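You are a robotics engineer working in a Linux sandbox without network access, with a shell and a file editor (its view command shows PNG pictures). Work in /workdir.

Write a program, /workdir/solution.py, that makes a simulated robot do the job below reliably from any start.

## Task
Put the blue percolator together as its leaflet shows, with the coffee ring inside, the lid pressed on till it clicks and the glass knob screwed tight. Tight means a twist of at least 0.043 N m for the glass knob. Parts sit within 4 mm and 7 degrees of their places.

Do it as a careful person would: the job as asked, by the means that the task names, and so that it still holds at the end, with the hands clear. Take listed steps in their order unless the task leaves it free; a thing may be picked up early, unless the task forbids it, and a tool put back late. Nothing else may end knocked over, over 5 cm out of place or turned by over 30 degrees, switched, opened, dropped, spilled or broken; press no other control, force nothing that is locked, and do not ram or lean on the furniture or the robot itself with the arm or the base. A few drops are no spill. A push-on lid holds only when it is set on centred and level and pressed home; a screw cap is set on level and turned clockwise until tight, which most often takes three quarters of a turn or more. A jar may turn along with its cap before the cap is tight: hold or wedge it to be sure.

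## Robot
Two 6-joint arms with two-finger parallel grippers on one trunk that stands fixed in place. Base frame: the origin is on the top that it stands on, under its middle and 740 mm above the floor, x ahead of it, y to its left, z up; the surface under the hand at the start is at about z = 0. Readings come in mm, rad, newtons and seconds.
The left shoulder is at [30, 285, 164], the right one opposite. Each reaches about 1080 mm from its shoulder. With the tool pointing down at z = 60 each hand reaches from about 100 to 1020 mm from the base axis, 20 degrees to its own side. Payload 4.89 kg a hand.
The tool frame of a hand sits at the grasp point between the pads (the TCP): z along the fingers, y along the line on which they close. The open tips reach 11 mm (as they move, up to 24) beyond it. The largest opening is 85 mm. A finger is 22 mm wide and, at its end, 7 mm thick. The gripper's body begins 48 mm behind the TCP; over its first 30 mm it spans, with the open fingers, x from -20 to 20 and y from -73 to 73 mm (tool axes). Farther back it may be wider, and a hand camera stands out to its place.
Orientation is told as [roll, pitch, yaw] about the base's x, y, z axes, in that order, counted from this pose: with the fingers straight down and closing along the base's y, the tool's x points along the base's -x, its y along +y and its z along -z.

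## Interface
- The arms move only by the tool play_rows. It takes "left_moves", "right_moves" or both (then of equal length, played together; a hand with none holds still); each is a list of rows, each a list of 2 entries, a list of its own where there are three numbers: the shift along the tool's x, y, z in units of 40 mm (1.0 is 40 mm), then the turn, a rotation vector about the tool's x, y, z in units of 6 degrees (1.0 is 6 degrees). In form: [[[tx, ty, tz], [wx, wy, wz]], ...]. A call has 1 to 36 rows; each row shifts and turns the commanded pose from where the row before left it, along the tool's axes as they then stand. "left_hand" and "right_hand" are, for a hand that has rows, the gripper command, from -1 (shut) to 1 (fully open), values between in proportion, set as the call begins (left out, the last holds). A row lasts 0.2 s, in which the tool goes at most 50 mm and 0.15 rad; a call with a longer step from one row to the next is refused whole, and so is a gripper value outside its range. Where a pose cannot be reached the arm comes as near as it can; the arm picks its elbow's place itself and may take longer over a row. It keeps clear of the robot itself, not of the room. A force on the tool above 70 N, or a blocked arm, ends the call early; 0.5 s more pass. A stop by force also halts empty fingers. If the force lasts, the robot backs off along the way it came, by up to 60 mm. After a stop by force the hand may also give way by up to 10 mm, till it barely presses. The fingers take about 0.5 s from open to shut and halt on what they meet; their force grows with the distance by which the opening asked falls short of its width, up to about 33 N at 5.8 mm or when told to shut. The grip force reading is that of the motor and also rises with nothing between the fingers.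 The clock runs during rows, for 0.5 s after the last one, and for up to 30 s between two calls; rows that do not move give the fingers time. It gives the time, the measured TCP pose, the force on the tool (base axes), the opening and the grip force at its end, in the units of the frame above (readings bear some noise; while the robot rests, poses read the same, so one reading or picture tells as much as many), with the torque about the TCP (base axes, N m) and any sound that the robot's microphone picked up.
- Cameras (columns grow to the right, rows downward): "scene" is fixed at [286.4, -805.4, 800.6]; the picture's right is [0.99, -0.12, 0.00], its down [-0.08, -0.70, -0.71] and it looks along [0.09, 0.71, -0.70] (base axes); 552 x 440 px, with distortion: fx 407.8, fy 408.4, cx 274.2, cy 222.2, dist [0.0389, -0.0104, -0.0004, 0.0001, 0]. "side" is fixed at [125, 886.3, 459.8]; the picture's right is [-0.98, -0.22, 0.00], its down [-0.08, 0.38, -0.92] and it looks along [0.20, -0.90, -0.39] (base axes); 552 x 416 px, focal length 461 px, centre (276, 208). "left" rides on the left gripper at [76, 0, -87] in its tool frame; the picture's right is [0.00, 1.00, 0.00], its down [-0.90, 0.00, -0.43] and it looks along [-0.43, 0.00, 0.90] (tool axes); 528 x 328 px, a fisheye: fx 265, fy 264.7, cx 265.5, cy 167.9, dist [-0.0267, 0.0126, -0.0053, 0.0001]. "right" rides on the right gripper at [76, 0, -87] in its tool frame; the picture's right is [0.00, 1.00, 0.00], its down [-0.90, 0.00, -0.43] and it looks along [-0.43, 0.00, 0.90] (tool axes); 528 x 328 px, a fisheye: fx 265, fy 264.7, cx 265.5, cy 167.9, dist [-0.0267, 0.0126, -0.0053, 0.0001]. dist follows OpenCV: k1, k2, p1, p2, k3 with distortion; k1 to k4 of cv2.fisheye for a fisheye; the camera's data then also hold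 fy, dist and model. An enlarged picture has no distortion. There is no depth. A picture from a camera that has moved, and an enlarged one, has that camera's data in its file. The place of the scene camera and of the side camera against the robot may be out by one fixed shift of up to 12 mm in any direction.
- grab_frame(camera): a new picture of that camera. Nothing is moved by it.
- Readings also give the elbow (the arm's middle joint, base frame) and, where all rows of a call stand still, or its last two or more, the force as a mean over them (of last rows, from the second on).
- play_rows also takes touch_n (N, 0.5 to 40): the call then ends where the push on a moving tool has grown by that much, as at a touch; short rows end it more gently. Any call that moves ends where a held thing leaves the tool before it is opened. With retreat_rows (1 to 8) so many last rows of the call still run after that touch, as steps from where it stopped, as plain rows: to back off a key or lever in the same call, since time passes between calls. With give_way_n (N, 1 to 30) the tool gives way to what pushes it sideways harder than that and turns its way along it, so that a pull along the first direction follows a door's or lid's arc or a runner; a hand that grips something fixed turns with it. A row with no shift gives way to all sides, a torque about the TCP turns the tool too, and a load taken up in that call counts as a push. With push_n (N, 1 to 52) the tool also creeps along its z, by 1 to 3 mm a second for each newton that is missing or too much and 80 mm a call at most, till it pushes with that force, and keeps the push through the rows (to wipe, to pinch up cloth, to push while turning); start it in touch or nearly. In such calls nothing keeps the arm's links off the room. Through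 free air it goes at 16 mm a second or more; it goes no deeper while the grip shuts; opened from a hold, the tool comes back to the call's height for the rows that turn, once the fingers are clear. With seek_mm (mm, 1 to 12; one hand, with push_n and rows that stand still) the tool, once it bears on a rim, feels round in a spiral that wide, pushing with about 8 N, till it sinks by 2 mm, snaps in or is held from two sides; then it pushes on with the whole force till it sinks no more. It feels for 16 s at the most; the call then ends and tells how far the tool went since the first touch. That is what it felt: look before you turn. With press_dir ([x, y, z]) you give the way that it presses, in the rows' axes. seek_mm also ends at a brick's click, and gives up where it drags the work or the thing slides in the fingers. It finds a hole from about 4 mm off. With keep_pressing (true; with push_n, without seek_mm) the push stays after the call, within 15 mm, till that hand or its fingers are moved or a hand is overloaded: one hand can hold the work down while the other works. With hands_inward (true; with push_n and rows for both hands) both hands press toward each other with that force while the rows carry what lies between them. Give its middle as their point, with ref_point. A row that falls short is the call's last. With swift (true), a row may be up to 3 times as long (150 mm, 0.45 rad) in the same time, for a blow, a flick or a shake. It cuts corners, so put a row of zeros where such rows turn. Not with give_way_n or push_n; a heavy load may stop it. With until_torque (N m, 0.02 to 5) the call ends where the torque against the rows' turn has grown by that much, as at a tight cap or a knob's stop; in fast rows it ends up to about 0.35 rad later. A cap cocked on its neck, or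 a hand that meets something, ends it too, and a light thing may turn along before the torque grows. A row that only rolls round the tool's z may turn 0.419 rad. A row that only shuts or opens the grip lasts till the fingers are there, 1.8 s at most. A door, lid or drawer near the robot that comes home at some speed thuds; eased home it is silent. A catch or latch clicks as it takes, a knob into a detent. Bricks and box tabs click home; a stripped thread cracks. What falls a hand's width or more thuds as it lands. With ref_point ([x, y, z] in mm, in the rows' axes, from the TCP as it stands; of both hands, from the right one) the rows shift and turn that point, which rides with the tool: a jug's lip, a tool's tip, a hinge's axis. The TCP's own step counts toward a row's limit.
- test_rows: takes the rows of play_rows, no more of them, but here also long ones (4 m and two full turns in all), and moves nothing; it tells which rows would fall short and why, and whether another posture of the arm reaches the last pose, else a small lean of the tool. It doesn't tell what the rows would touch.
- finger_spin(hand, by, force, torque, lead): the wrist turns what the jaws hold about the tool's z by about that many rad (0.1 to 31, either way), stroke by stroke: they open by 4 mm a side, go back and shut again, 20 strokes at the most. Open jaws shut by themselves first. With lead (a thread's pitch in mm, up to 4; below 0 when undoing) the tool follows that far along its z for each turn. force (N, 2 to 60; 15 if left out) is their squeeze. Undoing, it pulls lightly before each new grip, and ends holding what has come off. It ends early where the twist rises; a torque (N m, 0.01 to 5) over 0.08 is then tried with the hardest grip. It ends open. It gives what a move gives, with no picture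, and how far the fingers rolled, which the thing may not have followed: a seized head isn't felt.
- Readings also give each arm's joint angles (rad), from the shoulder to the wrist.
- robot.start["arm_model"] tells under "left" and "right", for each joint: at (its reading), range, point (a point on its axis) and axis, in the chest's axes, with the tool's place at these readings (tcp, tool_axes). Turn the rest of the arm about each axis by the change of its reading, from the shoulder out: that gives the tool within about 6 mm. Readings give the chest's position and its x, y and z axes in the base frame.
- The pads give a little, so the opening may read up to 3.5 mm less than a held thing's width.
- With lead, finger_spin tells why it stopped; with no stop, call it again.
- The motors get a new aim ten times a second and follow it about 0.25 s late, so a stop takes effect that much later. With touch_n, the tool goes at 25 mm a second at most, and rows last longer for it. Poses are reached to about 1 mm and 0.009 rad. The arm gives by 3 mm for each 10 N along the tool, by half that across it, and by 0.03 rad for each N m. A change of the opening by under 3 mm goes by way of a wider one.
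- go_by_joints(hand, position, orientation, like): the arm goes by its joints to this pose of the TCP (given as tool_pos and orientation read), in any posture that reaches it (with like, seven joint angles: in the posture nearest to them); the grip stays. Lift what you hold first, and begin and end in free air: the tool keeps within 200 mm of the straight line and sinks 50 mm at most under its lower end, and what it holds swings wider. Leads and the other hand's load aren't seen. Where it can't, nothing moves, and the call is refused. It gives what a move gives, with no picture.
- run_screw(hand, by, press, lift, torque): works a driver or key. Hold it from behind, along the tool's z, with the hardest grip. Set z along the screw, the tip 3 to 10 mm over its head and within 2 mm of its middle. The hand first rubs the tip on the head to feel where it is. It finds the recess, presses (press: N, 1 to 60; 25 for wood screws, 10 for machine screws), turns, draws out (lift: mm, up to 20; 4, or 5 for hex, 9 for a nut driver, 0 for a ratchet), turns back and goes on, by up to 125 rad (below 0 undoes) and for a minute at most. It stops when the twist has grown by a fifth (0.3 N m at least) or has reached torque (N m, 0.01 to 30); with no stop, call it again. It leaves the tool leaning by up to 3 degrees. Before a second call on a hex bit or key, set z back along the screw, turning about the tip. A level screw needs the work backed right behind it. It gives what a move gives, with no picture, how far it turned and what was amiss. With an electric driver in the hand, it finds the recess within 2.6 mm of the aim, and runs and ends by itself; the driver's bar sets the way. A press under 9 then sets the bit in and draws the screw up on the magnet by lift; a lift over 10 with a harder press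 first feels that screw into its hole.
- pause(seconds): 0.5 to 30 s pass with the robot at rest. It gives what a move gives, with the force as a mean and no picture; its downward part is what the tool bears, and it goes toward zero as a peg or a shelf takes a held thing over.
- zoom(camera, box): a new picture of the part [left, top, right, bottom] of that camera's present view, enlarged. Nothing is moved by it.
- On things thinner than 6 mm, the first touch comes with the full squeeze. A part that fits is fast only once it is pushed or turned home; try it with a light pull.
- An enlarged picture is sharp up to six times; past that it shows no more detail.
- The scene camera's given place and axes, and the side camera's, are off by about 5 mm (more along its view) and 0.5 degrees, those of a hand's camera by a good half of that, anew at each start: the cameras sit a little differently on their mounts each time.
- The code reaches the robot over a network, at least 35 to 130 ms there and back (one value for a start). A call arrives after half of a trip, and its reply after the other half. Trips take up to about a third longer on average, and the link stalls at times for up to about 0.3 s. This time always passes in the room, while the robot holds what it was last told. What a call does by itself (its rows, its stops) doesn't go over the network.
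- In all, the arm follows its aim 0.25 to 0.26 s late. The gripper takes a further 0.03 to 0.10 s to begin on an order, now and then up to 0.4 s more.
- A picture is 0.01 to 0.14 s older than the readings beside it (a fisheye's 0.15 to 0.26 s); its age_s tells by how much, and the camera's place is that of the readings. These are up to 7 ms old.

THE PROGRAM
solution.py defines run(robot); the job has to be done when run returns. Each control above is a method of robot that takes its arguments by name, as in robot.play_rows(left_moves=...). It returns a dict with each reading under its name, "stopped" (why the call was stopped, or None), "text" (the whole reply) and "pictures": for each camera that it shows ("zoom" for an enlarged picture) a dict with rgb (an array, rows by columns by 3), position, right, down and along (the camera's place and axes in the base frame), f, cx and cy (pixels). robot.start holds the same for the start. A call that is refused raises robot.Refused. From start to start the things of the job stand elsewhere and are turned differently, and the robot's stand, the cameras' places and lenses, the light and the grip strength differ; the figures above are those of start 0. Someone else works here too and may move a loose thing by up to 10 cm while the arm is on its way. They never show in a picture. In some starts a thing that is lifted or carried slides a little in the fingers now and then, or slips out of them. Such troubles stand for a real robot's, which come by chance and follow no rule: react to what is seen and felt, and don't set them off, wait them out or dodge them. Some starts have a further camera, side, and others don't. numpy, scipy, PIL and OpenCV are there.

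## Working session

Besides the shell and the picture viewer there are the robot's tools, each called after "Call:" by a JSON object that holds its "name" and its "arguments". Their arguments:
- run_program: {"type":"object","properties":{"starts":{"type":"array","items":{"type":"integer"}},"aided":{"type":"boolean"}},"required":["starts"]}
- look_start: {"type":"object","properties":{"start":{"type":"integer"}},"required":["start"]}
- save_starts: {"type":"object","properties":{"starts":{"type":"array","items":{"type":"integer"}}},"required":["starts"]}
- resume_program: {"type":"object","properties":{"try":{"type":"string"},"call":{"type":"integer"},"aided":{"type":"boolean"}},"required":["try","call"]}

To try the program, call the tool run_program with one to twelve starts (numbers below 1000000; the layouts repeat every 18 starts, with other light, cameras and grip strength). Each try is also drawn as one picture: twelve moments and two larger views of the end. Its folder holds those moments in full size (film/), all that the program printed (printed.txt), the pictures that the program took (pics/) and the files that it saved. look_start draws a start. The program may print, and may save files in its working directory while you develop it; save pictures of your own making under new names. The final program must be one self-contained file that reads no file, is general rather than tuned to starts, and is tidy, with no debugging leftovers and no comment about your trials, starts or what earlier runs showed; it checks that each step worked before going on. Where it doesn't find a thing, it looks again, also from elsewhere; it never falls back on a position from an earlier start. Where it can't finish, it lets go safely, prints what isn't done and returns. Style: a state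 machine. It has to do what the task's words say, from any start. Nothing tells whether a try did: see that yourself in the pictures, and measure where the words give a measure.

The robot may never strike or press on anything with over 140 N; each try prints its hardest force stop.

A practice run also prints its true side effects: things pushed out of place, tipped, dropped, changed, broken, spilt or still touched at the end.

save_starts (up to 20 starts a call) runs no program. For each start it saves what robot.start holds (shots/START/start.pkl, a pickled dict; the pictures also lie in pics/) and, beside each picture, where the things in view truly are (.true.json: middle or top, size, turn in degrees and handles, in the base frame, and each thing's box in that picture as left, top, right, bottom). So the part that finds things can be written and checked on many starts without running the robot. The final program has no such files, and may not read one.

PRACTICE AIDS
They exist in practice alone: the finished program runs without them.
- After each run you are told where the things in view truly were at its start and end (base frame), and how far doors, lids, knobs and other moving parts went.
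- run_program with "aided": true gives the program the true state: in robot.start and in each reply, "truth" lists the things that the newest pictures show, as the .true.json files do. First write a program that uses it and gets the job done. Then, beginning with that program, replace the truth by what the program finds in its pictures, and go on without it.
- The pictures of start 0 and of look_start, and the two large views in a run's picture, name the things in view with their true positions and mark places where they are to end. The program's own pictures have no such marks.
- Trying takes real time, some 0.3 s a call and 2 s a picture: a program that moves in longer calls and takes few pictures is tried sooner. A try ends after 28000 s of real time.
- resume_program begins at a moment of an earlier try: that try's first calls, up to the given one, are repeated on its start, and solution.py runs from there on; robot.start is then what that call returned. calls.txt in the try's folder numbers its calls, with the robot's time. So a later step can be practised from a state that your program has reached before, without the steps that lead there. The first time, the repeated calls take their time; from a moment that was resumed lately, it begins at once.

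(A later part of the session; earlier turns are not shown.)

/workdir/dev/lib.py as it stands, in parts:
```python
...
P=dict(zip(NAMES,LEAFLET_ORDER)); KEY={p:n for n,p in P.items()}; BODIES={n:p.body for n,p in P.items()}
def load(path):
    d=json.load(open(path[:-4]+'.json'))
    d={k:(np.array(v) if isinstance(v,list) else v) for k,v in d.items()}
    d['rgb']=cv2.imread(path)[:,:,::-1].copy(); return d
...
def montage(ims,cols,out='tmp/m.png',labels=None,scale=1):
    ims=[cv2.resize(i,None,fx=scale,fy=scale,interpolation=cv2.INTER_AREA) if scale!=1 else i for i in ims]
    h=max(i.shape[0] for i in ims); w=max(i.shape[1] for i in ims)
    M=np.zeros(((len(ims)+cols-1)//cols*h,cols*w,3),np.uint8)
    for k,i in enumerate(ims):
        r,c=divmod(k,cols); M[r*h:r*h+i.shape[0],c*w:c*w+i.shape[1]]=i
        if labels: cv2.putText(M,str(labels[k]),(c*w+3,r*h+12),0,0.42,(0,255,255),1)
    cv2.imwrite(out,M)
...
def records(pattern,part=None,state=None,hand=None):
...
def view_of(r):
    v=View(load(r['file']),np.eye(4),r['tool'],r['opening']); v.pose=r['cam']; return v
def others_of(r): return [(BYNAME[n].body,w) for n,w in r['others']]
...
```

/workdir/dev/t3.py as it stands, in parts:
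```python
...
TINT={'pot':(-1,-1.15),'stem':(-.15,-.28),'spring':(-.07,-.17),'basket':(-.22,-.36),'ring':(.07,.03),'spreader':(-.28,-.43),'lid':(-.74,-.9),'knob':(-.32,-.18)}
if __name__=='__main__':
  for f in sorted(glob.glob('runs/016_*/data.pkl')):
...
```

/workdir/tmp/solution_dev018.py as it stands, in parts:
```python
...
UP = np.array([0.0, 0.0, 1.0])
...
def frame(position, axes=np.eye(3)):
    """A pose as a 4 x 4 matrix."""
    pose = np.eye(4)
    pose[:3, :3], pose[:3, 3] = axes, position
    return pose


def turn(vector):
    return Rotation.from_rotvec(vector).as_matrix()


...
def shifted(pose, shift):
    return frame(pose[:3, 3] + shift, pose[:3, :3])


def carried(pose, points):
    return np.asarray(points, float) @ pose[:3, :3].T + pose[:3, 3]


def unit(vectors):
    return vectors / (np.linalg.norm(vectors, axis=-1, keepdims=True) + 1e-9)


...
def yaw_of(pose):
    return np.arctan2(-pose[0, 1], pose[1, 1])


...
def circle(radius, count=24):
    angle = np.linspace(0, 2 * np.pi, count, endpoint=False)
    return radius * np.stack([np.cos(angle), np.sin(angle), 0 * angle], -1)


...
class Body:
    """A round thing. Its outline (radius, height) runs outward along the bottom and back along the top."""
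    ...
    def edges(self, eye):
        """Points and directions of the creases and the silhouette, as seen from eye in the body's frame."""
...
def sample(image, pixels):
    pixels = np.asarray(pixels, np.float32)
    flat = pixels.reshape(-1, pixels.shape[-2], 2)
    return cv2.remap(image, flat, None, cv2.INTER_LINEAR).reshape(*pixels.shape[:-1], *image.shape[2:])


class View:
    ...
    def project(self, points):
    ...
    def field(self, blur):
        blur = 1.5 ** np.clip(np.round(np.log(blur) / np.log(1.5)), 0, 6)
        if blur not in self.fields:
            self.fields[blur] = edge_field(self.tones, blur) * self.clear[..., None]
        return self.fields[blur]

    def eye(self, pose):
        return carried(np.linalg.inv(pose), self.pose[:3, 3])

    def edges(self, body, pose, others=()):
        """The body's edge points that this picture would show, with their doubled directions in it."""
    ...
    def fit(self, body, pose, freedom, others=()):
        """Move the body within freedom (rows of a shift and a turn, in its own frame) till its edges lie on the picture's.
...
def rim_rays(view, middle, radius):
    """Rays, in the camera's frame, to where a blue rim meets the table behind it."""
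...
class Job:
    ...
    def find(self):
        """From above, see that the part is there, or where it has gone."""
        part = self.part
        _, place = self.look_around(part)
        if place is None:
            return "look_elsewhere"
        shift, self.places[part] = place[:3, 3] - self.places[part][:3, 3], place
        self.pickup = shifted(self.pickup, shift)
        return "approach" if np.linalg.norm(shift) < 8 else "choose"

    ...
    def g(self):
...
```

```bash
cd /workdir/dev && cat > t8.py <<'E'
from lib import *
from collections import defaultdict
groups=defaultdict(list)
for r in records('01[78]*','pot',state=('calibrate',)): groups[r['run'],r['side']].append(r)
def corr(views,middles,radius,bead,fixr=1.0):
    rays=[rim_rays(v,m,radius) for v,m in zip(views,middles)]
    x,y,height=np.mean(middles,0)
    def misfit(g):
        gaps=[g[:3]/30,g[3:6]*5,[fixr*(g[8]-radius)]]
        for v,b in zip(views,rays):
            c=v.given@frame(g[:3],turn(g[3:6])); w=b@c[:3,:3].T
            s=w[:,:2]/w[:,2:]
            h=c[:2,3]+s*(height-c[2,3])-g[6:8]
            gaps.append(np.linalg.norm(h,axis=1)-g[8]-bead*(np.hypot(1,(unit(h)*s).sum(1))-1))
        return np.concatenate(gaps)
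    b=least_squares(misfit,[0]*6+[x,y,radius],loss='soft_l1',f_scale=0.15,x_scale=[1]*3+[.005]*3+[1]*3)
    return b,rays
res=defaultdict(list)
for k,rs in groups.items():
    views=[view_of(r) for r in rs]; mids=[r['pose'][:3,3]+UP*143.4 for r in rs]
    for bead in (0,1.5):
        b,rays=corr(views,mids,52.6,bead)
        res[bead].append([*b.x[:3],*np.degrees(b.x[3:6]),b.x[8],np.median(abs(b.fun)),*(b.x[6:8]-rs[0]['truth'][:2])])
np.set_printoptions(precision=2,suppress=True,linewidth=150)
for k,v in res.items(): print(k); print(np.array(v)); print('mean',np.mean(v,0),'\nsd  ',np.std(v,0))
ims=[]
for v,ry in zip(views,rays):
    im=np.ascontiguousarray(v.lens['rgb'][:,:,::-1]).copy()
    for u,w in v.project(carried(v.pose,ry)): cv2.circle(im,(int(u*16),int(w*16)),20,(0,255,0),-1,cv2.LINE_AA,4)
    ims.append(im)
montage(ims,3,scale=0.8)
E
python3 t8.py
```

```text
0
[[-1.56 -1.58  3.91 -0.08 -0.11 -0.39 52.66  0.12  1.49  0.29]
 [-1.43  2.36  3.77  0.2  -0.08  0.14 52.71  0.12 -0.16 -0.78]
 [-0.2  -2.93  1.9   0.55 -0.02  0.16 52.55  0.12 -0.94 -0.98]
 [-0.18 -4.77  2.71 -0.    0.   -0.11 52.55  0.12  0.34 -0.07]
 [-1.16 -0.56  1.56 -0.15 -0.24  0.3  52.67  0.14  0.31  1.73]
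 [ 0.55 -2.89  4.91  0.03 -0.07  0.03 52.64  0.14  0.15 -0.4 ]
 [-0.74  2.28  3.95  0.05 -0.04 -0.18 52.67  0.09 -2.13  0.38]
 [-0.62  2.96  3.4   0.1   0.03 -0.04 52.69  0.12  0.17 -0.45]
 [ 4.28 -0.31  3.23  0.1  -0.27 -0.15 52.76  0.1   1.69 -0.14]
 [-2.12  2.14  6.27  0.28  0.06  0.26 52.68  0.12 -0.42  0.9 ]
 [ 0.78  0.06  1.68  0.37  0.15  0.1  52.62  0.12  0.21  0.34]
 [-0.2  -0.9   5.25 -0.04  0.07 -0.1  52.64  0.12 -0.37 -1.11]]
mean [-0.22 -0.34  3.54  0.12 -0.04  0.   52.65  0.12  0.03 -0.02] 
sd   [1.58 2.35 1.4  0.19 0.12 0.19 0.06 0.01 0.96 0.78]
1.5
[[-1.49 -1.39  3.53 -0.07 -0.12 -0.38 52.66  0.14  1.5   0.28]
 [-1.37  2.53  3.44  0.21 -0.1   0.16 52.71  0.14 -0.13 -0.78]
 [-0.18 -2.8   1.55  0.54 -0.02  0.17 52.55  0.14 -0.92 -0.98]
 [-0.16 -4.63  2.31 -0.01  0.   -0.11 52.55  0.14  0.35 -0.05]
 [-1.13 -0.43  1.22 -0.15 -0.25  0.29 52.66  0.16  0.33  1.72]
 [ 0.58 -2.75  4.56  0.02 -0.07  0.03 52.64  0.15  0.14 -0.39]
 [-0.71  2.42  3.6   0.05 -0.05 -0.17 52.66  0.1  -2.12  0.37]
 [-0.6   3.06  2.99  0.08  0.02 -0.02 52.7   0.14  0.16 -0.45]
 [ 4.41 -0.15  2.83  0.1  -0.3  -0.13 52.77  0.12  1.7  -0.13]
 [-2.09  2.28  5.9   0.27  0.05  0.25 52.68  0.14 -0.4   0.9 ]
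 [ 0.8   0.2   1.35  0.37  0.14  0.11 52.61  0.15  0.23  0.32]
 [-0.17 -0.76  4.85 -0.05  0.06 -0.11 52.65  0.15 -0.38 -1.08]]
mean [-0.18 -0.2   3.18  0.11 -0.05  0.01 52.65  0.14  0.04 -0.02] 
sd   [1.6  2.34 1.39 0.19 0.12 0.19 0.06 0.01 0.96 0.77]
```

View /workdir/tmp/m.png

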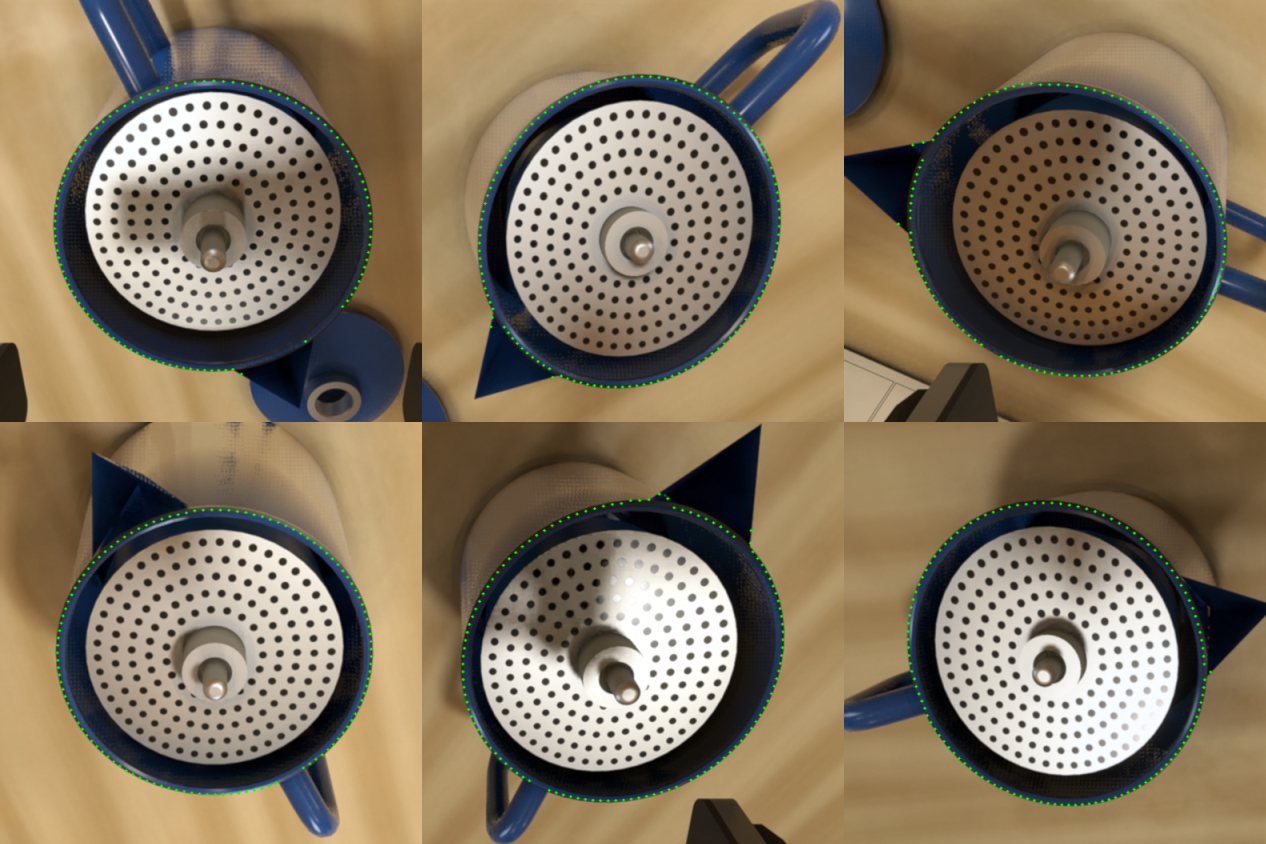

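```bash
cd /workdir/dev && python3 - <<'E'
from lib import *
from collections import Counter
C=Counter()
for s in range(18):
    for f in glob.glob(f'shots/{s}/pics/*.true.json'):
        for t in json.load(open(f))['things']: C[t['name'],tuple(t['size']),tuple(t['foot_top_z']),t['centre'][2]]+=1
for k in sorted(C): print(k,C[k])
rs=records('018_start30','pot',state=('calibrate',))
r=rs[0]; v=view_of(r); im=np.ascontiguousarray(v.lens['rgb'][:,:,::-1]); im=((im/255.)**0.55*255).astype(np.uint8)
print(im.shape)
r2=rs[2]; v2=view_of(r2); im2=((np.ascontiguousarray(v2.lens['rgb'][:,:,::-1])/255.)**0.55*255).astype(np.uint8)
montage([im,im2],2,scale=1.3)
E
```

```text
('basket spring', (15.0, 15.0, 16.0), (0.0, 16.0), 8.0) 68
('burner cap', (45.0, 45.0, 15.0), (0.0, 15.0), 8.0) 4
('coffee basket', (88.0, 88.0, 45.0), (0.0, 45.0), 23.0) 72
('coffee filter ring', (62.0, 62.0, 26.0), (0.0, 26.0), 13.0) 72
('enamel percolator pot', (188.0, 122.0, 145.0), (0.0, 145.0), 73.0) 72
('glass knob', (34.0, 34.0, 35.0), (0.0, 35.0), 18.0) 72
('percolator leaflet', (420.0, 193.0, 265.0), (0.0, 265.0), 133.0) 72
('percolator lid', (107.0, 107.0, 36.0), (0.0, 36.0), 18.0) 72
('pump stem', (80.0, 80.0, 159.0), (0.0, 159.0), 80.0) 72
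('spreader plate', (90.0, 90.0, 18.0), (0.0, 18.0), 9.0) 72
(528, 528, 3)
```

View /workdir/tmp/m.png

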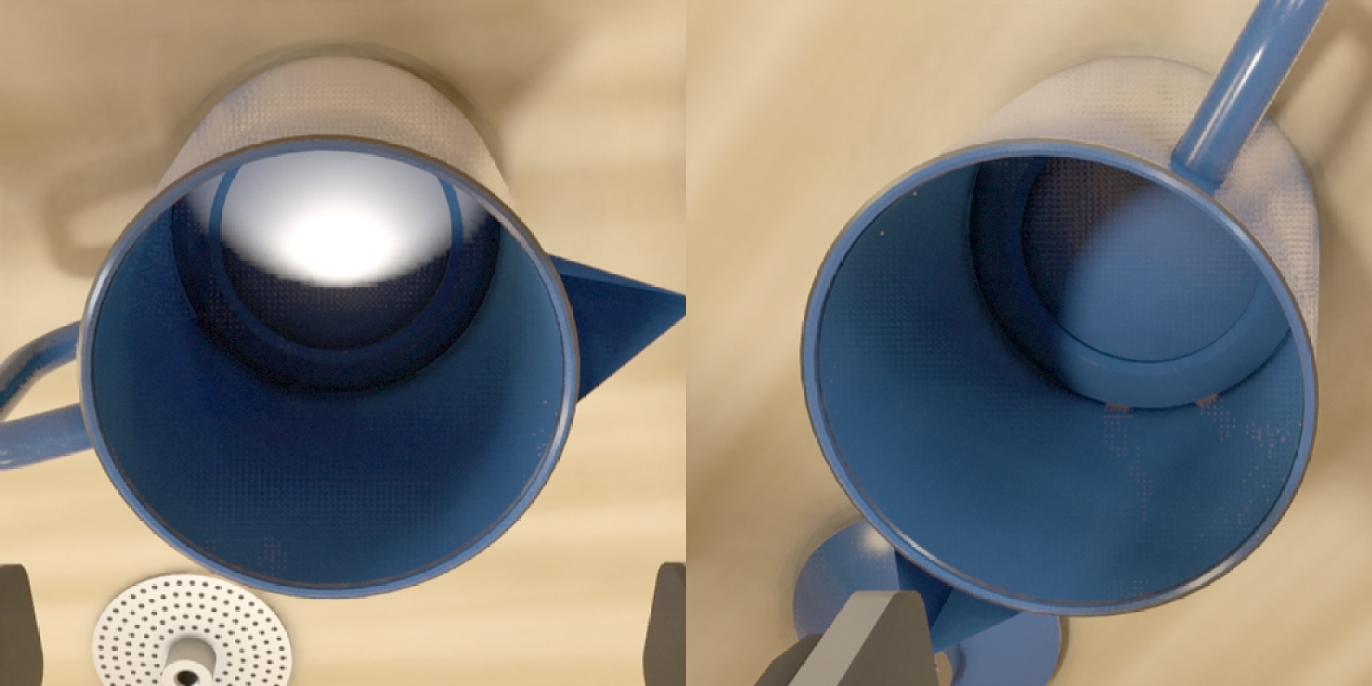

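```bash
cd /workdir/dev && cat > t9.py <<'E'
from lib import *
from collections import defaultdict
from scipy.optimize import minimize
np.set_printoptions(precision=2,suppress=True,linewidth=150)
def polish(v,body,pose,others,blur=None,free=3):
    pts,ac=v.edges(body,pose,others)
    ppm=v.lens['f']/np.linalg.norm(v.eye(pose)-UP*body.height/2)
    F=v.field(blur or 0.3*ppm); W=carried(pose,pts)
    f=lambda s:-(sample(F,v.project(W+np.r_[s,[0]*(3-free)]))*ac).sum()/len(pts)
    b=minimize(f,np.zeros(free),method='Nelder-Mead',options=dict(initial_simplex=np.r_[np.zeros((1,free)),np.eye(free)*0.6],xatol=0.02,fatol=1e-4))
    return shifted(pose,np.r_[b.x,[0]*(3-free)]),-b.fun
if __name__=='__main__':
  for n in list(P)[1:]:
    for st,hand in (('find',False),('approach',False),('align',True)):
        E=[]
        for r in records('01[78]*',n,(st,),hand):
            if r['q']<0.3 or r['truth'] is None or r['tilt']>1 or np.linalg.norm(r['pose'][:3,3]-r['truth'])>5: continue
            v=view_of(r); p,q=v.fit(P[n].body,frame(r['truth'],turn(UP*yaw_of(r['tool']))),[[2.5,0,0,0,0,0],[0,2.5,0,0,0,0],[0,0,5,0,0,0]])
            p,q=polish(v,P[n].body,p,[])
            E.append([*(turn(-UP*yaw_of(r['tool']))@(p[:3,3]-r['truth'])),q,np.linalg.norm(v.eye(p))])
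        print(n,st,len(E),'mean',np.mean(E,0),'sd',np.std(E,0)[:3])
E
python3 t9.py
```

```text
stem find 11 mean [ -0.14  -0.02  -2.06   0.72 339.48] sd [0.56 0.85 0.74]
stem approach 8 mean [ -0.07  -0.06  -1.87   0.78 294.49] sd [0.61 0.73 0.58]
stem align 7 mean [ -0.74  -0.16  -1.04   0.74 244.62] sd [0.54 0.9  0.59]
spring find 10 mean [  0.25   0.53  -2.01   0.56 322.31] sd [1.48 0.81 3.95]
spring approach 7 mean [ -0.36   0.14  -2.08   0.63 160.17] sd [1.02 0.76 2.06]
spring align 2 mean [  1.75  -0.25  -5.06   0.61 141.76] sd [1.77 1.1  3.01]
basket find 7 mean [ -0.03   0.29  -2.88   0.69 324.94] sd [0.35 0.62 0.24]
basket approach 5 mean [ -0.19   0.16  -2.49   0.56 188.43] sd [0.26 0.84 0.33]
basket align 6 mean [  0.23  -0.15  -2.85   0.56 156.66] sd [0.59 0.82 0.37]
ring find 5 mean [  0.69  -0.21  -3.22   0.7  326.04] sd [0.94 0.63 0.56]
ring approach 5 mean [  0.34  -0.12  -1.67   0.57 167.47] sd [0.88 0.73 0.77]
ring align 4 mean [ -0.79  -0.    -0.96   0.57 137.95] sd [0.99 0.88 0.8 ]
spreader find 5 mean [ -0.03  -0.08  -1.3    0.79 322.96] sd [0.32 0.7  0.4 ]
spreader approach 5 mean [  0.1    0.08  -0.93   0.71 163.58] sd [0.33 0.77 0.28]
spreader align 4 mean [ -0.35  -0.03  -0.62   0.6  137.33] sd [0.54 0.68 0.57]
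lid find 7 mean [  0.34  -0.04  -2.2    0.84 322.68] sd [0.92 0.6  0.43]
lid approach 6 mean [  0.1   -0.09  -1.66   0.77 178.02] sd [0.86 0.52 0.2 ]
lid align 6 mean [  0.04  -0.26  -1.33   0.67 155.69] sd [0.76 0.41 0.43]
knob find 6 mean [ -1.47  -0.08  -3.3    0.54 334.24] sd [0.95 0.44 1.94]
knob approach 5 mean [ -1.48   0.04  -1.21   0.52 183.19] sd [0.78 0.55 1.26]
knob align 5 mean [ -1.97  -0.5    0.52   0.45 146.75] sd [0.78 0.64 1.01]
```

```bash
cd /workdir/dev && cat > t10.py <<'E'
from t9 import *
n=sys.argv[1]; ims=[]; lab=[]
for r in records('01[78]*',n,tuple(sys.argv[2].split(','))):
    if r['truth'] is None or np.linalg.norm(r['place'][:3,3]-r['truth'])>6: continue
    r['cam']=shifted(r['cam'],-1.6*r['tool'][:3,2])
    v=view_of(r)
    im=((np.ascontiguousarray(v.lens['rgb'][:,:,::-1])/255.)**0.8*255).astype(np.uint8)
    p,a=v.edges(P[n].body,frame(r['truth']),others_of(r))
    px=v.project(carried(frame(r['truth']),P[n].body.skin)); lo=np.maximum(px.min(0)-25,0).astype(int); hi=(px.max(0)+25).astype(int)
    s=300/max(hi-lo)
    raw=cv2.resize(im[lo[1]:hi[1],lo[0]:hi[0]],None,fx=s,fy=s,interpolation=cv2.INTER_CUBIC); ov=raw.copy()
    if len(p):
      for u,w in ((v.project(carried(frame(r['truth']),p))-lo+.5)*s-.5): cv2.circle(ov,(int(u*16),int(w*16)),14,(0,255,0),-1,cv2.LINE_AA,4)
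    ims+=[raw,ov]; lab+=[r['run'][4:]+' '+r['state'],'']
montage(ims[:int(sys.argv[3])],6,labels=lab,scale=0.85)
E
python3 t10.py knob approach,align,verify 24
```

```text
(no output)
```

View /workdir/tmp/m.png

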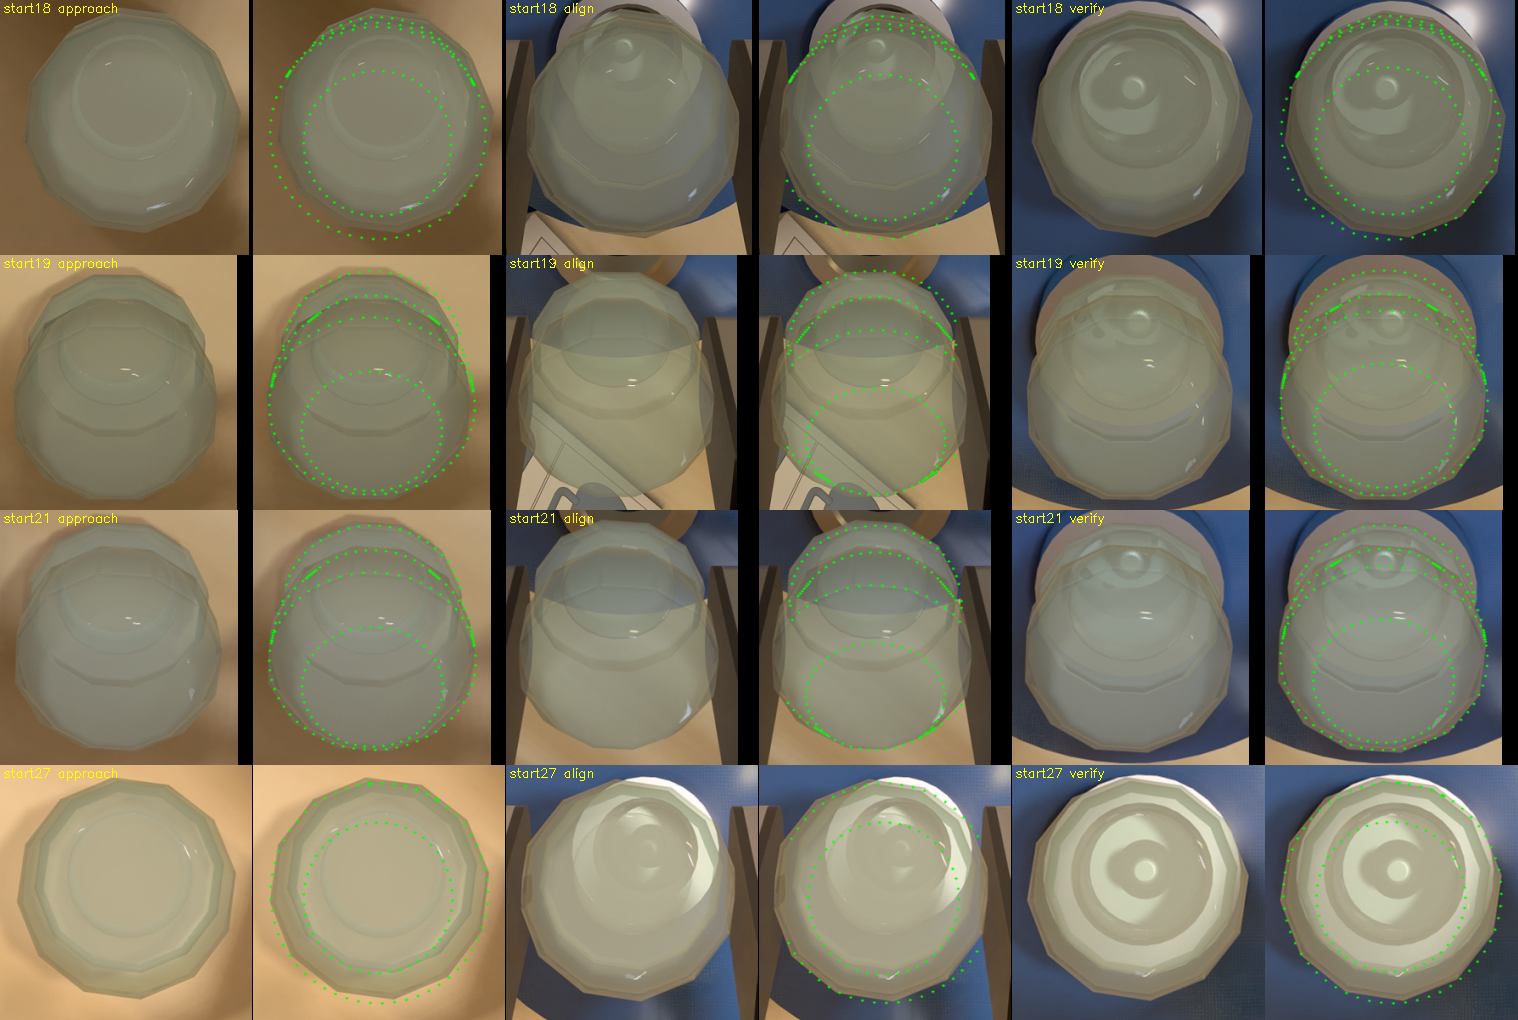

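```bash
cd /workdir/dev && cat > opt.py <<'E'
from t9 import *
import os
PAT=os.environ.get('PAT','01[78]*')
def fixcam(r):
    if r['run'][:3] in ('017','018') and 'fixed' not in r: r['cam']=shifted(r['cam'],-1.6*r['tool'][:3,2]); r['fixed']=1
    return r
def good(n):
    return [fixcam(r) for r in records(PAT,n) if r['state']!='calibrate' and r['truth'] is not None and r['tilt']<=1 and np.linalg.norm((r['place'][:3,3]-r['truth'])*[1,1,.6])<7]
def offsets():
    f='tmp/offs_%s.pkl'%PAT.replace('*','').replace('[','').replace(']','')
    if os.path.exists(f): return pickle.load(open(f,'rb'))
    O=defaultdict(list)
    for n in ('stem','basket','spreader','lid','pot'):
        for r in good(n):
            v=view_of(r); p,q=v.fit(P[n].body,frame(r['truth']),[[3,0,0,0,0,0],[0,3,0,0,0,0]],others_of(r))
            if q>0.4: O[r['run'],r['side']].append([*r['tool'][:2,3],*(p[:2,3]-r['truth'][:2])])
    O={k:np.array(v) for k,v in O.items()}; pickle.dump(O,open(f,'wb')); return O
O=offsets()
def ref(r):
    o=O.get((r['run'],r['side']))
    if o is None: return frame(r['truth'])
    w=1/(1+(np.linalg.norm(o[:,:2]-r['tool'][:2,3],axis=1)/150)**2)
    return frame(r['truth']+[*(w@o[:,2:]/w.sum()),0])
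LAT=np.array([(x,y,0) for x in (-.5,-.25,0,.25,.5) for y in (-.5,-.25,0,.25,.5)])
def prepare(n,most=40):
    rs=good(n); rs=rs[::max(1,len(rs)//most)]; D=[]
    for r in rs:
        v=view_of(r); pose=ref(r); ppm=v.lens['f']/np.linalg.norm(v.eye(pose)-UP*P[n].body.height/2)
        F=v.field(0.35*ppm); v.clear; del v.__dict__['tones']; v.lens={k:x for k,x in v.lens.items() if k!='rgb'}
        D.append((v,pose,F,others_of(r)))
    return D
def score(body,D):
    s=0
    for v,pose,F,oth in D:
        pts,ac=v.edges(body,pose,oth)
        if len(pts)<20: continue
        s+=((sample(F,v.project(carried(pose,pts)+LAT[:,None]))*ac).sum((1,2))/len(pts)).max()
    return s/len(D)
def optimise(outline,D,frozen=(),steps=(1.0,0.5,0.25),limit=None):
    o=np.array(outline,float); best=score(Body(o),D); print('start',round(best,3))
    for st in steps:
        for rep in range(3):
            imp=False
            for i in range(len(o)):
                for j in (0,1):
                    if (j==0 and o[i,0]==0) or (i,j) in frozen: continue
                    same=[k for k in range(len(o)) if abs(k-i)<=1 and o[k,j]==o[i,j]]
                    if any((k,j) in frozen for k in same): continue
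                    for d in (st,-st):
                        t=o.copy(); t[same,j]+=d
                        if t.min()<0 or t[:,1].max()>np.max(outline,0)[1]+0.5 or abs(t-outline).max()>(limit or 3): continue
                        s=score(Body(t),D)
                        if s>best+0.001: o,best,imp=t,s,True; break
            if not imp: break
    print('end',round(best,3),[tuple(float(x) for x in p) for p in o]); return o
def report(n,body):
    for st,hand in ((('find',),False),(('approach',),False),(('carry','align'),True),(('verify','carry','align'),False)):
        E=[]
        for r in good(n):
            if r['state'] not in st or r['hand']!=hand: continue
            v=view_of(r); p0=ref(r); p,q=v.fit(body,frame(p0[:3,3],turn(UP*yaw_of(r['tool']))),[[4,0,0,0,0,0],[0,4,0,0,0,0]],others_of(r))
            E.append([*(turn(-UP*yaw_of(r['tool']))@(p[:3,3]-p0[:3,3]))[:2],q])
        if E: print('  ',n,st[0],len(E),'mean',np.mean(E,0),'sd',np.std(E,0)[:2],'minq',np.min(E,0)[2].round(2))
if __name__=='__main__':
    for n in P: report(n,P[n].body)
E
time python3 opt.py
```

```text
   pot verify 37 mean [-0.15  0.01  0.51] sd [0.88 0.8 ] minq 0.48
   stem find 11 mean [ 0.08 -0.02  0.69] sd [0.17 0.18] minq 0.63
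   stem approach 8 mean [ 0.23 -0.05  0.7 ] sd [0.22 0.22] minq 0.66
   stem carry 14 mean [ 0.13 -0.04  0.71] sd [0.35 0.42] minq 0.62
   stem verify 20 mean [ 0.01 -0.04  0.73] sd [0.31 0.48] minq 0.62
   spring find 8 mean [0.23 0.57 0.51] sd [0.74 0.96] minq 0.42
   spring approach 7 mean [-0.35  0.23  0.6 ] sd [0.47 0.5 ] minq 0.51
   spring carry 12 mean [ 0.22 -0.05  0.48] sd [1.02 0.65] minq 0.36
   spring verify 5 mean [0.52 0.11 0.61] sd [0.4 0.3] minq 0.53
   basket find 7 mean [-0.1  -0.12  0.63] sd [0.2  0.27] minq 0.54
   basket approach 5 mean [-0.34 -0.12  0.5 ] sd [0.11 0.42] minq 0.44
   basket carry 12 mean [ 0.31 -0.12  0.48] sd [0.38 0.51] minq 0.46
   basket verify 15 mean [0.04 0.09 0.64] sd [0.37 0.27] minq 0.57
   ring find 5 mean [ 0.3  -0.    0.57] sd [0.61 0.24] minq 0.54
   ring approach 5 mean [0.58 0.06 0.55] sd [0.39 0.31] minq 0.52
   ring carry 9 mean [0.68 0.26 0.48] sd [0.49 0.45] minq 0.42
   ring verify 5 mean [0.19 0.14 0.58] sd [0.19 0.34] minq 0.55
   spreader find 5 mean [-0.09 -0.04  0.78] sd [0.08 0.24] minq 0.75
   spreader approach 5 mean [0.06 0.11 0.58] sd [0.13 0.17] minq 0.5
   spreader carry 9 mean [0.16 0.02 0.47] sd [0.32 0.43] minq 0.37
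   spreader verify 5 mean [-0.21 -0.04  0.72] sd [0.18 0.36] minq 0.63
   lid find 7 mean [-0.01  0.01  0.82] sd [0.22 0.26] minq 0.78
   lid approach 6 mean [-0.05  0.03  0.76] sd [0.15 0.18] minq 0.74
   lid carry 12 mean [0.14 0.14 0.65] sd [0.25 0.31] minq 0.59
   lid verify 10 mean [-0.17  0.02  0.77] sd [0.66 0.37] minq 0.69
   knob find 4 mean [-0.34 -0.05  0.44] sd [0.1 0.3] minq 0.38
   knob approach 5 mean [-0.61  0.07  0.48] sd [0.4  0.38] minq 0.42
   knob carry 10 mean [-0.29 -0.02  0.38] sd [0.44 0.47] minq 0.33
   knob verify 5 mean [-0.91  0.09  0.48] sd [1.74 0.14] minq 0.34
real	2m7.982s
user	1m47.372s
sys	0m19.732s
```

```bash
cd /workdir/dev && python3 t10.py spring approach,align,verify,carry 24
```

```text
(no output)
```

View /workdir/tmp/m.png

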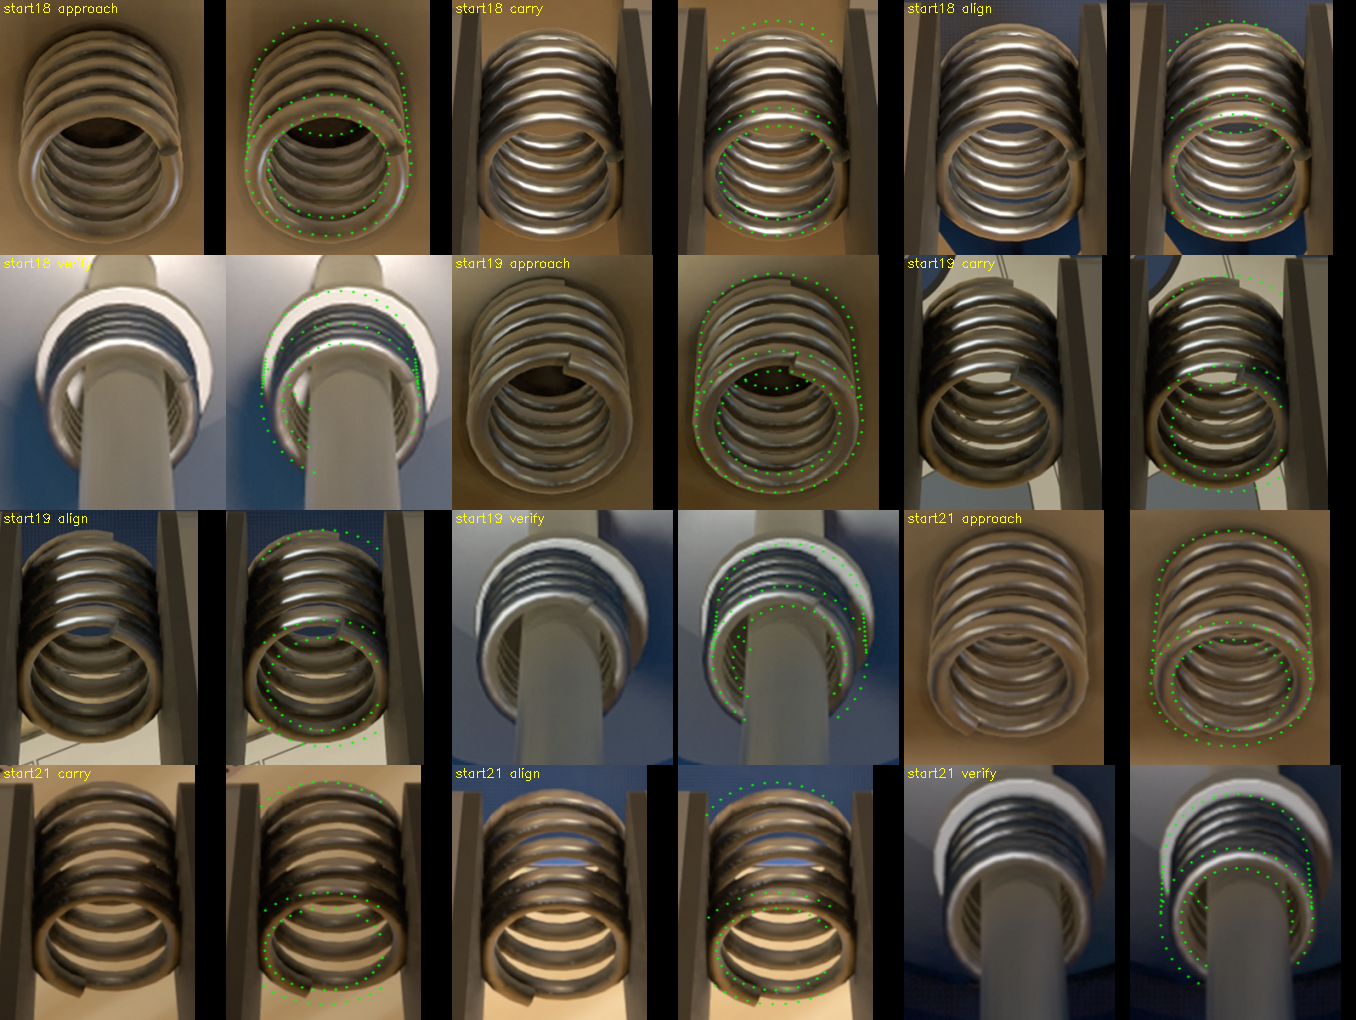

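```bash
cd /workdir/dev && cat > opt2.py <<'E'
from opt import *
INIT={'knob':[(0,0),(11,0),(11,8),(16,8),(16,11),(14.3,14),(16.5,20),(16.5,26),(14.5,30.5),(10,34),(0,35)],
      'spring':[(6,1),(7.6,1),(7.6,15),(6,15)]}
for n in sys.argv[1:]:
    D=prepare(n,24); o=INIT.get(n,P[n].body.outline)
    print(n,len(D),'old',round(score(P[n].body,D),3))
    fro=[(i,1) for i,p in enumerate(o) if p[1]==0]
    o=optimise(o,D,fro,limit=2.5); del D
    report(n,Body(o)); sys.stdout.flush()
E
(OMP_NUM_THREADS=1 python3 opt2.py knob spring ring pot > ../tmp/o1.txt 2>&1 &) ; (OMP_NUM_THREADS=1 python3 opt2.py basket spreader lid stem > ../tmp/o2.txt 2>&1 &); cat t3.py; cat collect.py
```

```text
from lib import *
def ef(tones,blur,floor):
    tones = smooth(tones, blur)
    x, y = cv2.Scharr(tones, cv2.CV_32F, 1, 0) * blur / 32, cv2.Scharr(tones, cv2.CV_32F, 0, 1) * blur / 32
    power = (x * x + y * y).sum(-1)
    scale = 0.5 * power + smooth(power, 2 * blur) + floor
    return np.dstack([(x * x - y * y).sum(-1) / scale, 2 * (x * y).sum(-1) / scale]).astype(np.float32)
CELL=2.0
xs=np.arange(-150,650,CELL); ys=np.arange(-704,704,CELL)
G=np.stack(np.meshgrid(xs,ys),-1)
def flat(v,z):
    g=cv2.resize(G,None,fx=1/4,fy=1/4,interpolation=cv2.INTER_AREA)
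    px=cv2.resize(v.project(np.dstack([g,np.full(g.shape[:2],z)])).astype(np.float32),G.shape[1::-1])
    return sample(v.tones,px),sample(v.clear,px)
def band(lo,hi):
    n=int(hi/CELL)+2; x,y=np.meshgrid(*[np.arange(-n,n+1)*CELL]*2); rho=np.hypot(x,y)+1e-6
    w=np.clip(np.minimum(rho-lo,hi-rho)/CELL+0.5,0,1); w/=w.sum()
    return [k.astype(np.float32) for k in (w,w*(x*x-y*y)/rho**2,w*2*x*y/rho**2)]
def smap(v,n):
    tot=0; c={}
    for r,z in MARKS[n][::-1]:
        t,cl=flat(v,z); f=ef(t,0.8,1e-3)*cl[...,None]; _,a,b=band(r-1.2,r+1.2)
        tot=tot+(cv2.filter2D(f[...,0],-1,a)+cv2.filter2D(f[...,1],-1,b))/len(MARKS[n])
    g=np.stack(np.meshgrid(np.arange(100,480,10.),np.arange(-450,450,10.),[0.]),-1).reshape(1,-1,3); px=v.project(g)
    wood=np.median(sample(v.tones,px)[sample(v.clear,px)>0.5],0)
    D=(t-wood)[...,1:]
    tint=np.array(TINT[n]); inner=cv2.filter2D(D,-1,band(-9,0.85*r)[0])
    like=np.exp(-0.5*((inner-tint)**2).sum(-1)/(0.08+0.25*np.linalg.norm(tint))**2)
    bare=np.exp(-0.5*(smooth(D,1.0)**2).sum(-1)/0.17**2)*np.clip(1-np.hypot(f[...,0],f[...,1]),0,1)*cl
    around=cv2.filter2D(bare.astype(np.float32),-1,band(r+6,r+20)[0])
    return (np.maximum(tot,0)*(0.3+0.7*like)*(0.15+0.85*around)).astype(np.float32)
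MARKS={'pot':[(52.6,143)],'stem':[(40,2),(9,65)],'spring':[(7.5,8)],'basket':[(43.5,45),(7,45)],'ring':[(31,14),(11,22)],'spreader':[(45,2),(11,18)],'lid':[(53.5,10),(17.5,36),(11.5,36)],'knob':[(16.7,22)]}
TINT={'pot':(-1,-1.15),'stem':(-.15,-.28),'spring':(-.07,-.17),'basket':(-.22,-.36),'ring':(.07,.03),'spreader':(-.28,-.43),'lid':(-.74,-.9),'knob':(-.32,-.18)}
if __name__=='__main__':
  for f in sorted(glob.glob('runs/016_*/data.pkl')):
    d=pickle.load(open(f,'rb')); T=d['survey'][-1]['truth']; t0=time.time()
    V=[View(e['picture'],np.eye(4),e['tool'],e['opening']) for e in d['survey']]
    maps={n:[cv2.dilate(smap(v,n),np.ones((5,5),np.uint8)) for v in V] for n in MARKS}
    out=[]
    for n in MARKS:
        S=np.sort(np.array(maps[n]),0)[-2:].mean(0); p=true_place(T,n)
        near=np.linalg.norm(G-p[:2],axis=-1)<14
        other=np.zeros(near.shape,bool)
        for m in MARKS: other|=np.linalg.norm(G-true_place(T,m)[:2],axis=-1)<BODIES[m].radius+BODIES[n].radius
        k=np.argmax(np.where(~other,S,0))
        out.append(f"{n[:4]} {S[near].max():.2f}/{S[other&~near].max():.2f}/{S[~other].max():.2f}"+(str(G.reshape(-1,2)[k].astype(int)) if S[~other].max()>0.7*S[near].max() else ''))
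    print(f[14:16],' '.join(out).replace('0.','.'),round(time.time()-t0))
import pickle
def run(robot):
    link=Link(robot); arms=[Arm(link,'left'),Arm(link,'right')]
    T={t['name']:t for t in robot.start['truth']}
    data=dict(survey=[],calib=[],close=[])
    def note():
        for t in link.reading.get('truth',[]): T[t['name']]=t
        return dict(T)
    def pack(a,v): return dict(side=a.side,picture=v.lens,tool=v.tool,opening=v.opening,truth=note())
    def park(a): return frame([430,a.sign*286,400],hand_axes(0))
    def go(a,g,**k):
        s=a.follow(a.sweep(a.aim,g),rest=2,**k)
        if s: print('stopped',s)
        return True
    for a in arms: a.follow(a.line(a.aim,shifted(a.aim,UP*(400-a.aim[2,3])))+a.sweep(shifted(a.aim,UP*(400-a.aim[2,3])),park(a)))
    for a in arms:
        for x,y in ((430,280),(400,40),(150,130),(230,280)):
            R=hand_axes(0,0.445); g=frame(np.array([x,a.sign*y,480])-R@a.mount[:3,3],R)
            if go(a,g): data['survey'].append(pack(a,a.picture()))
        if a.side=='left': go(a,park(a))
    pickle.dump(data,open('data.pkl','wb'))
```

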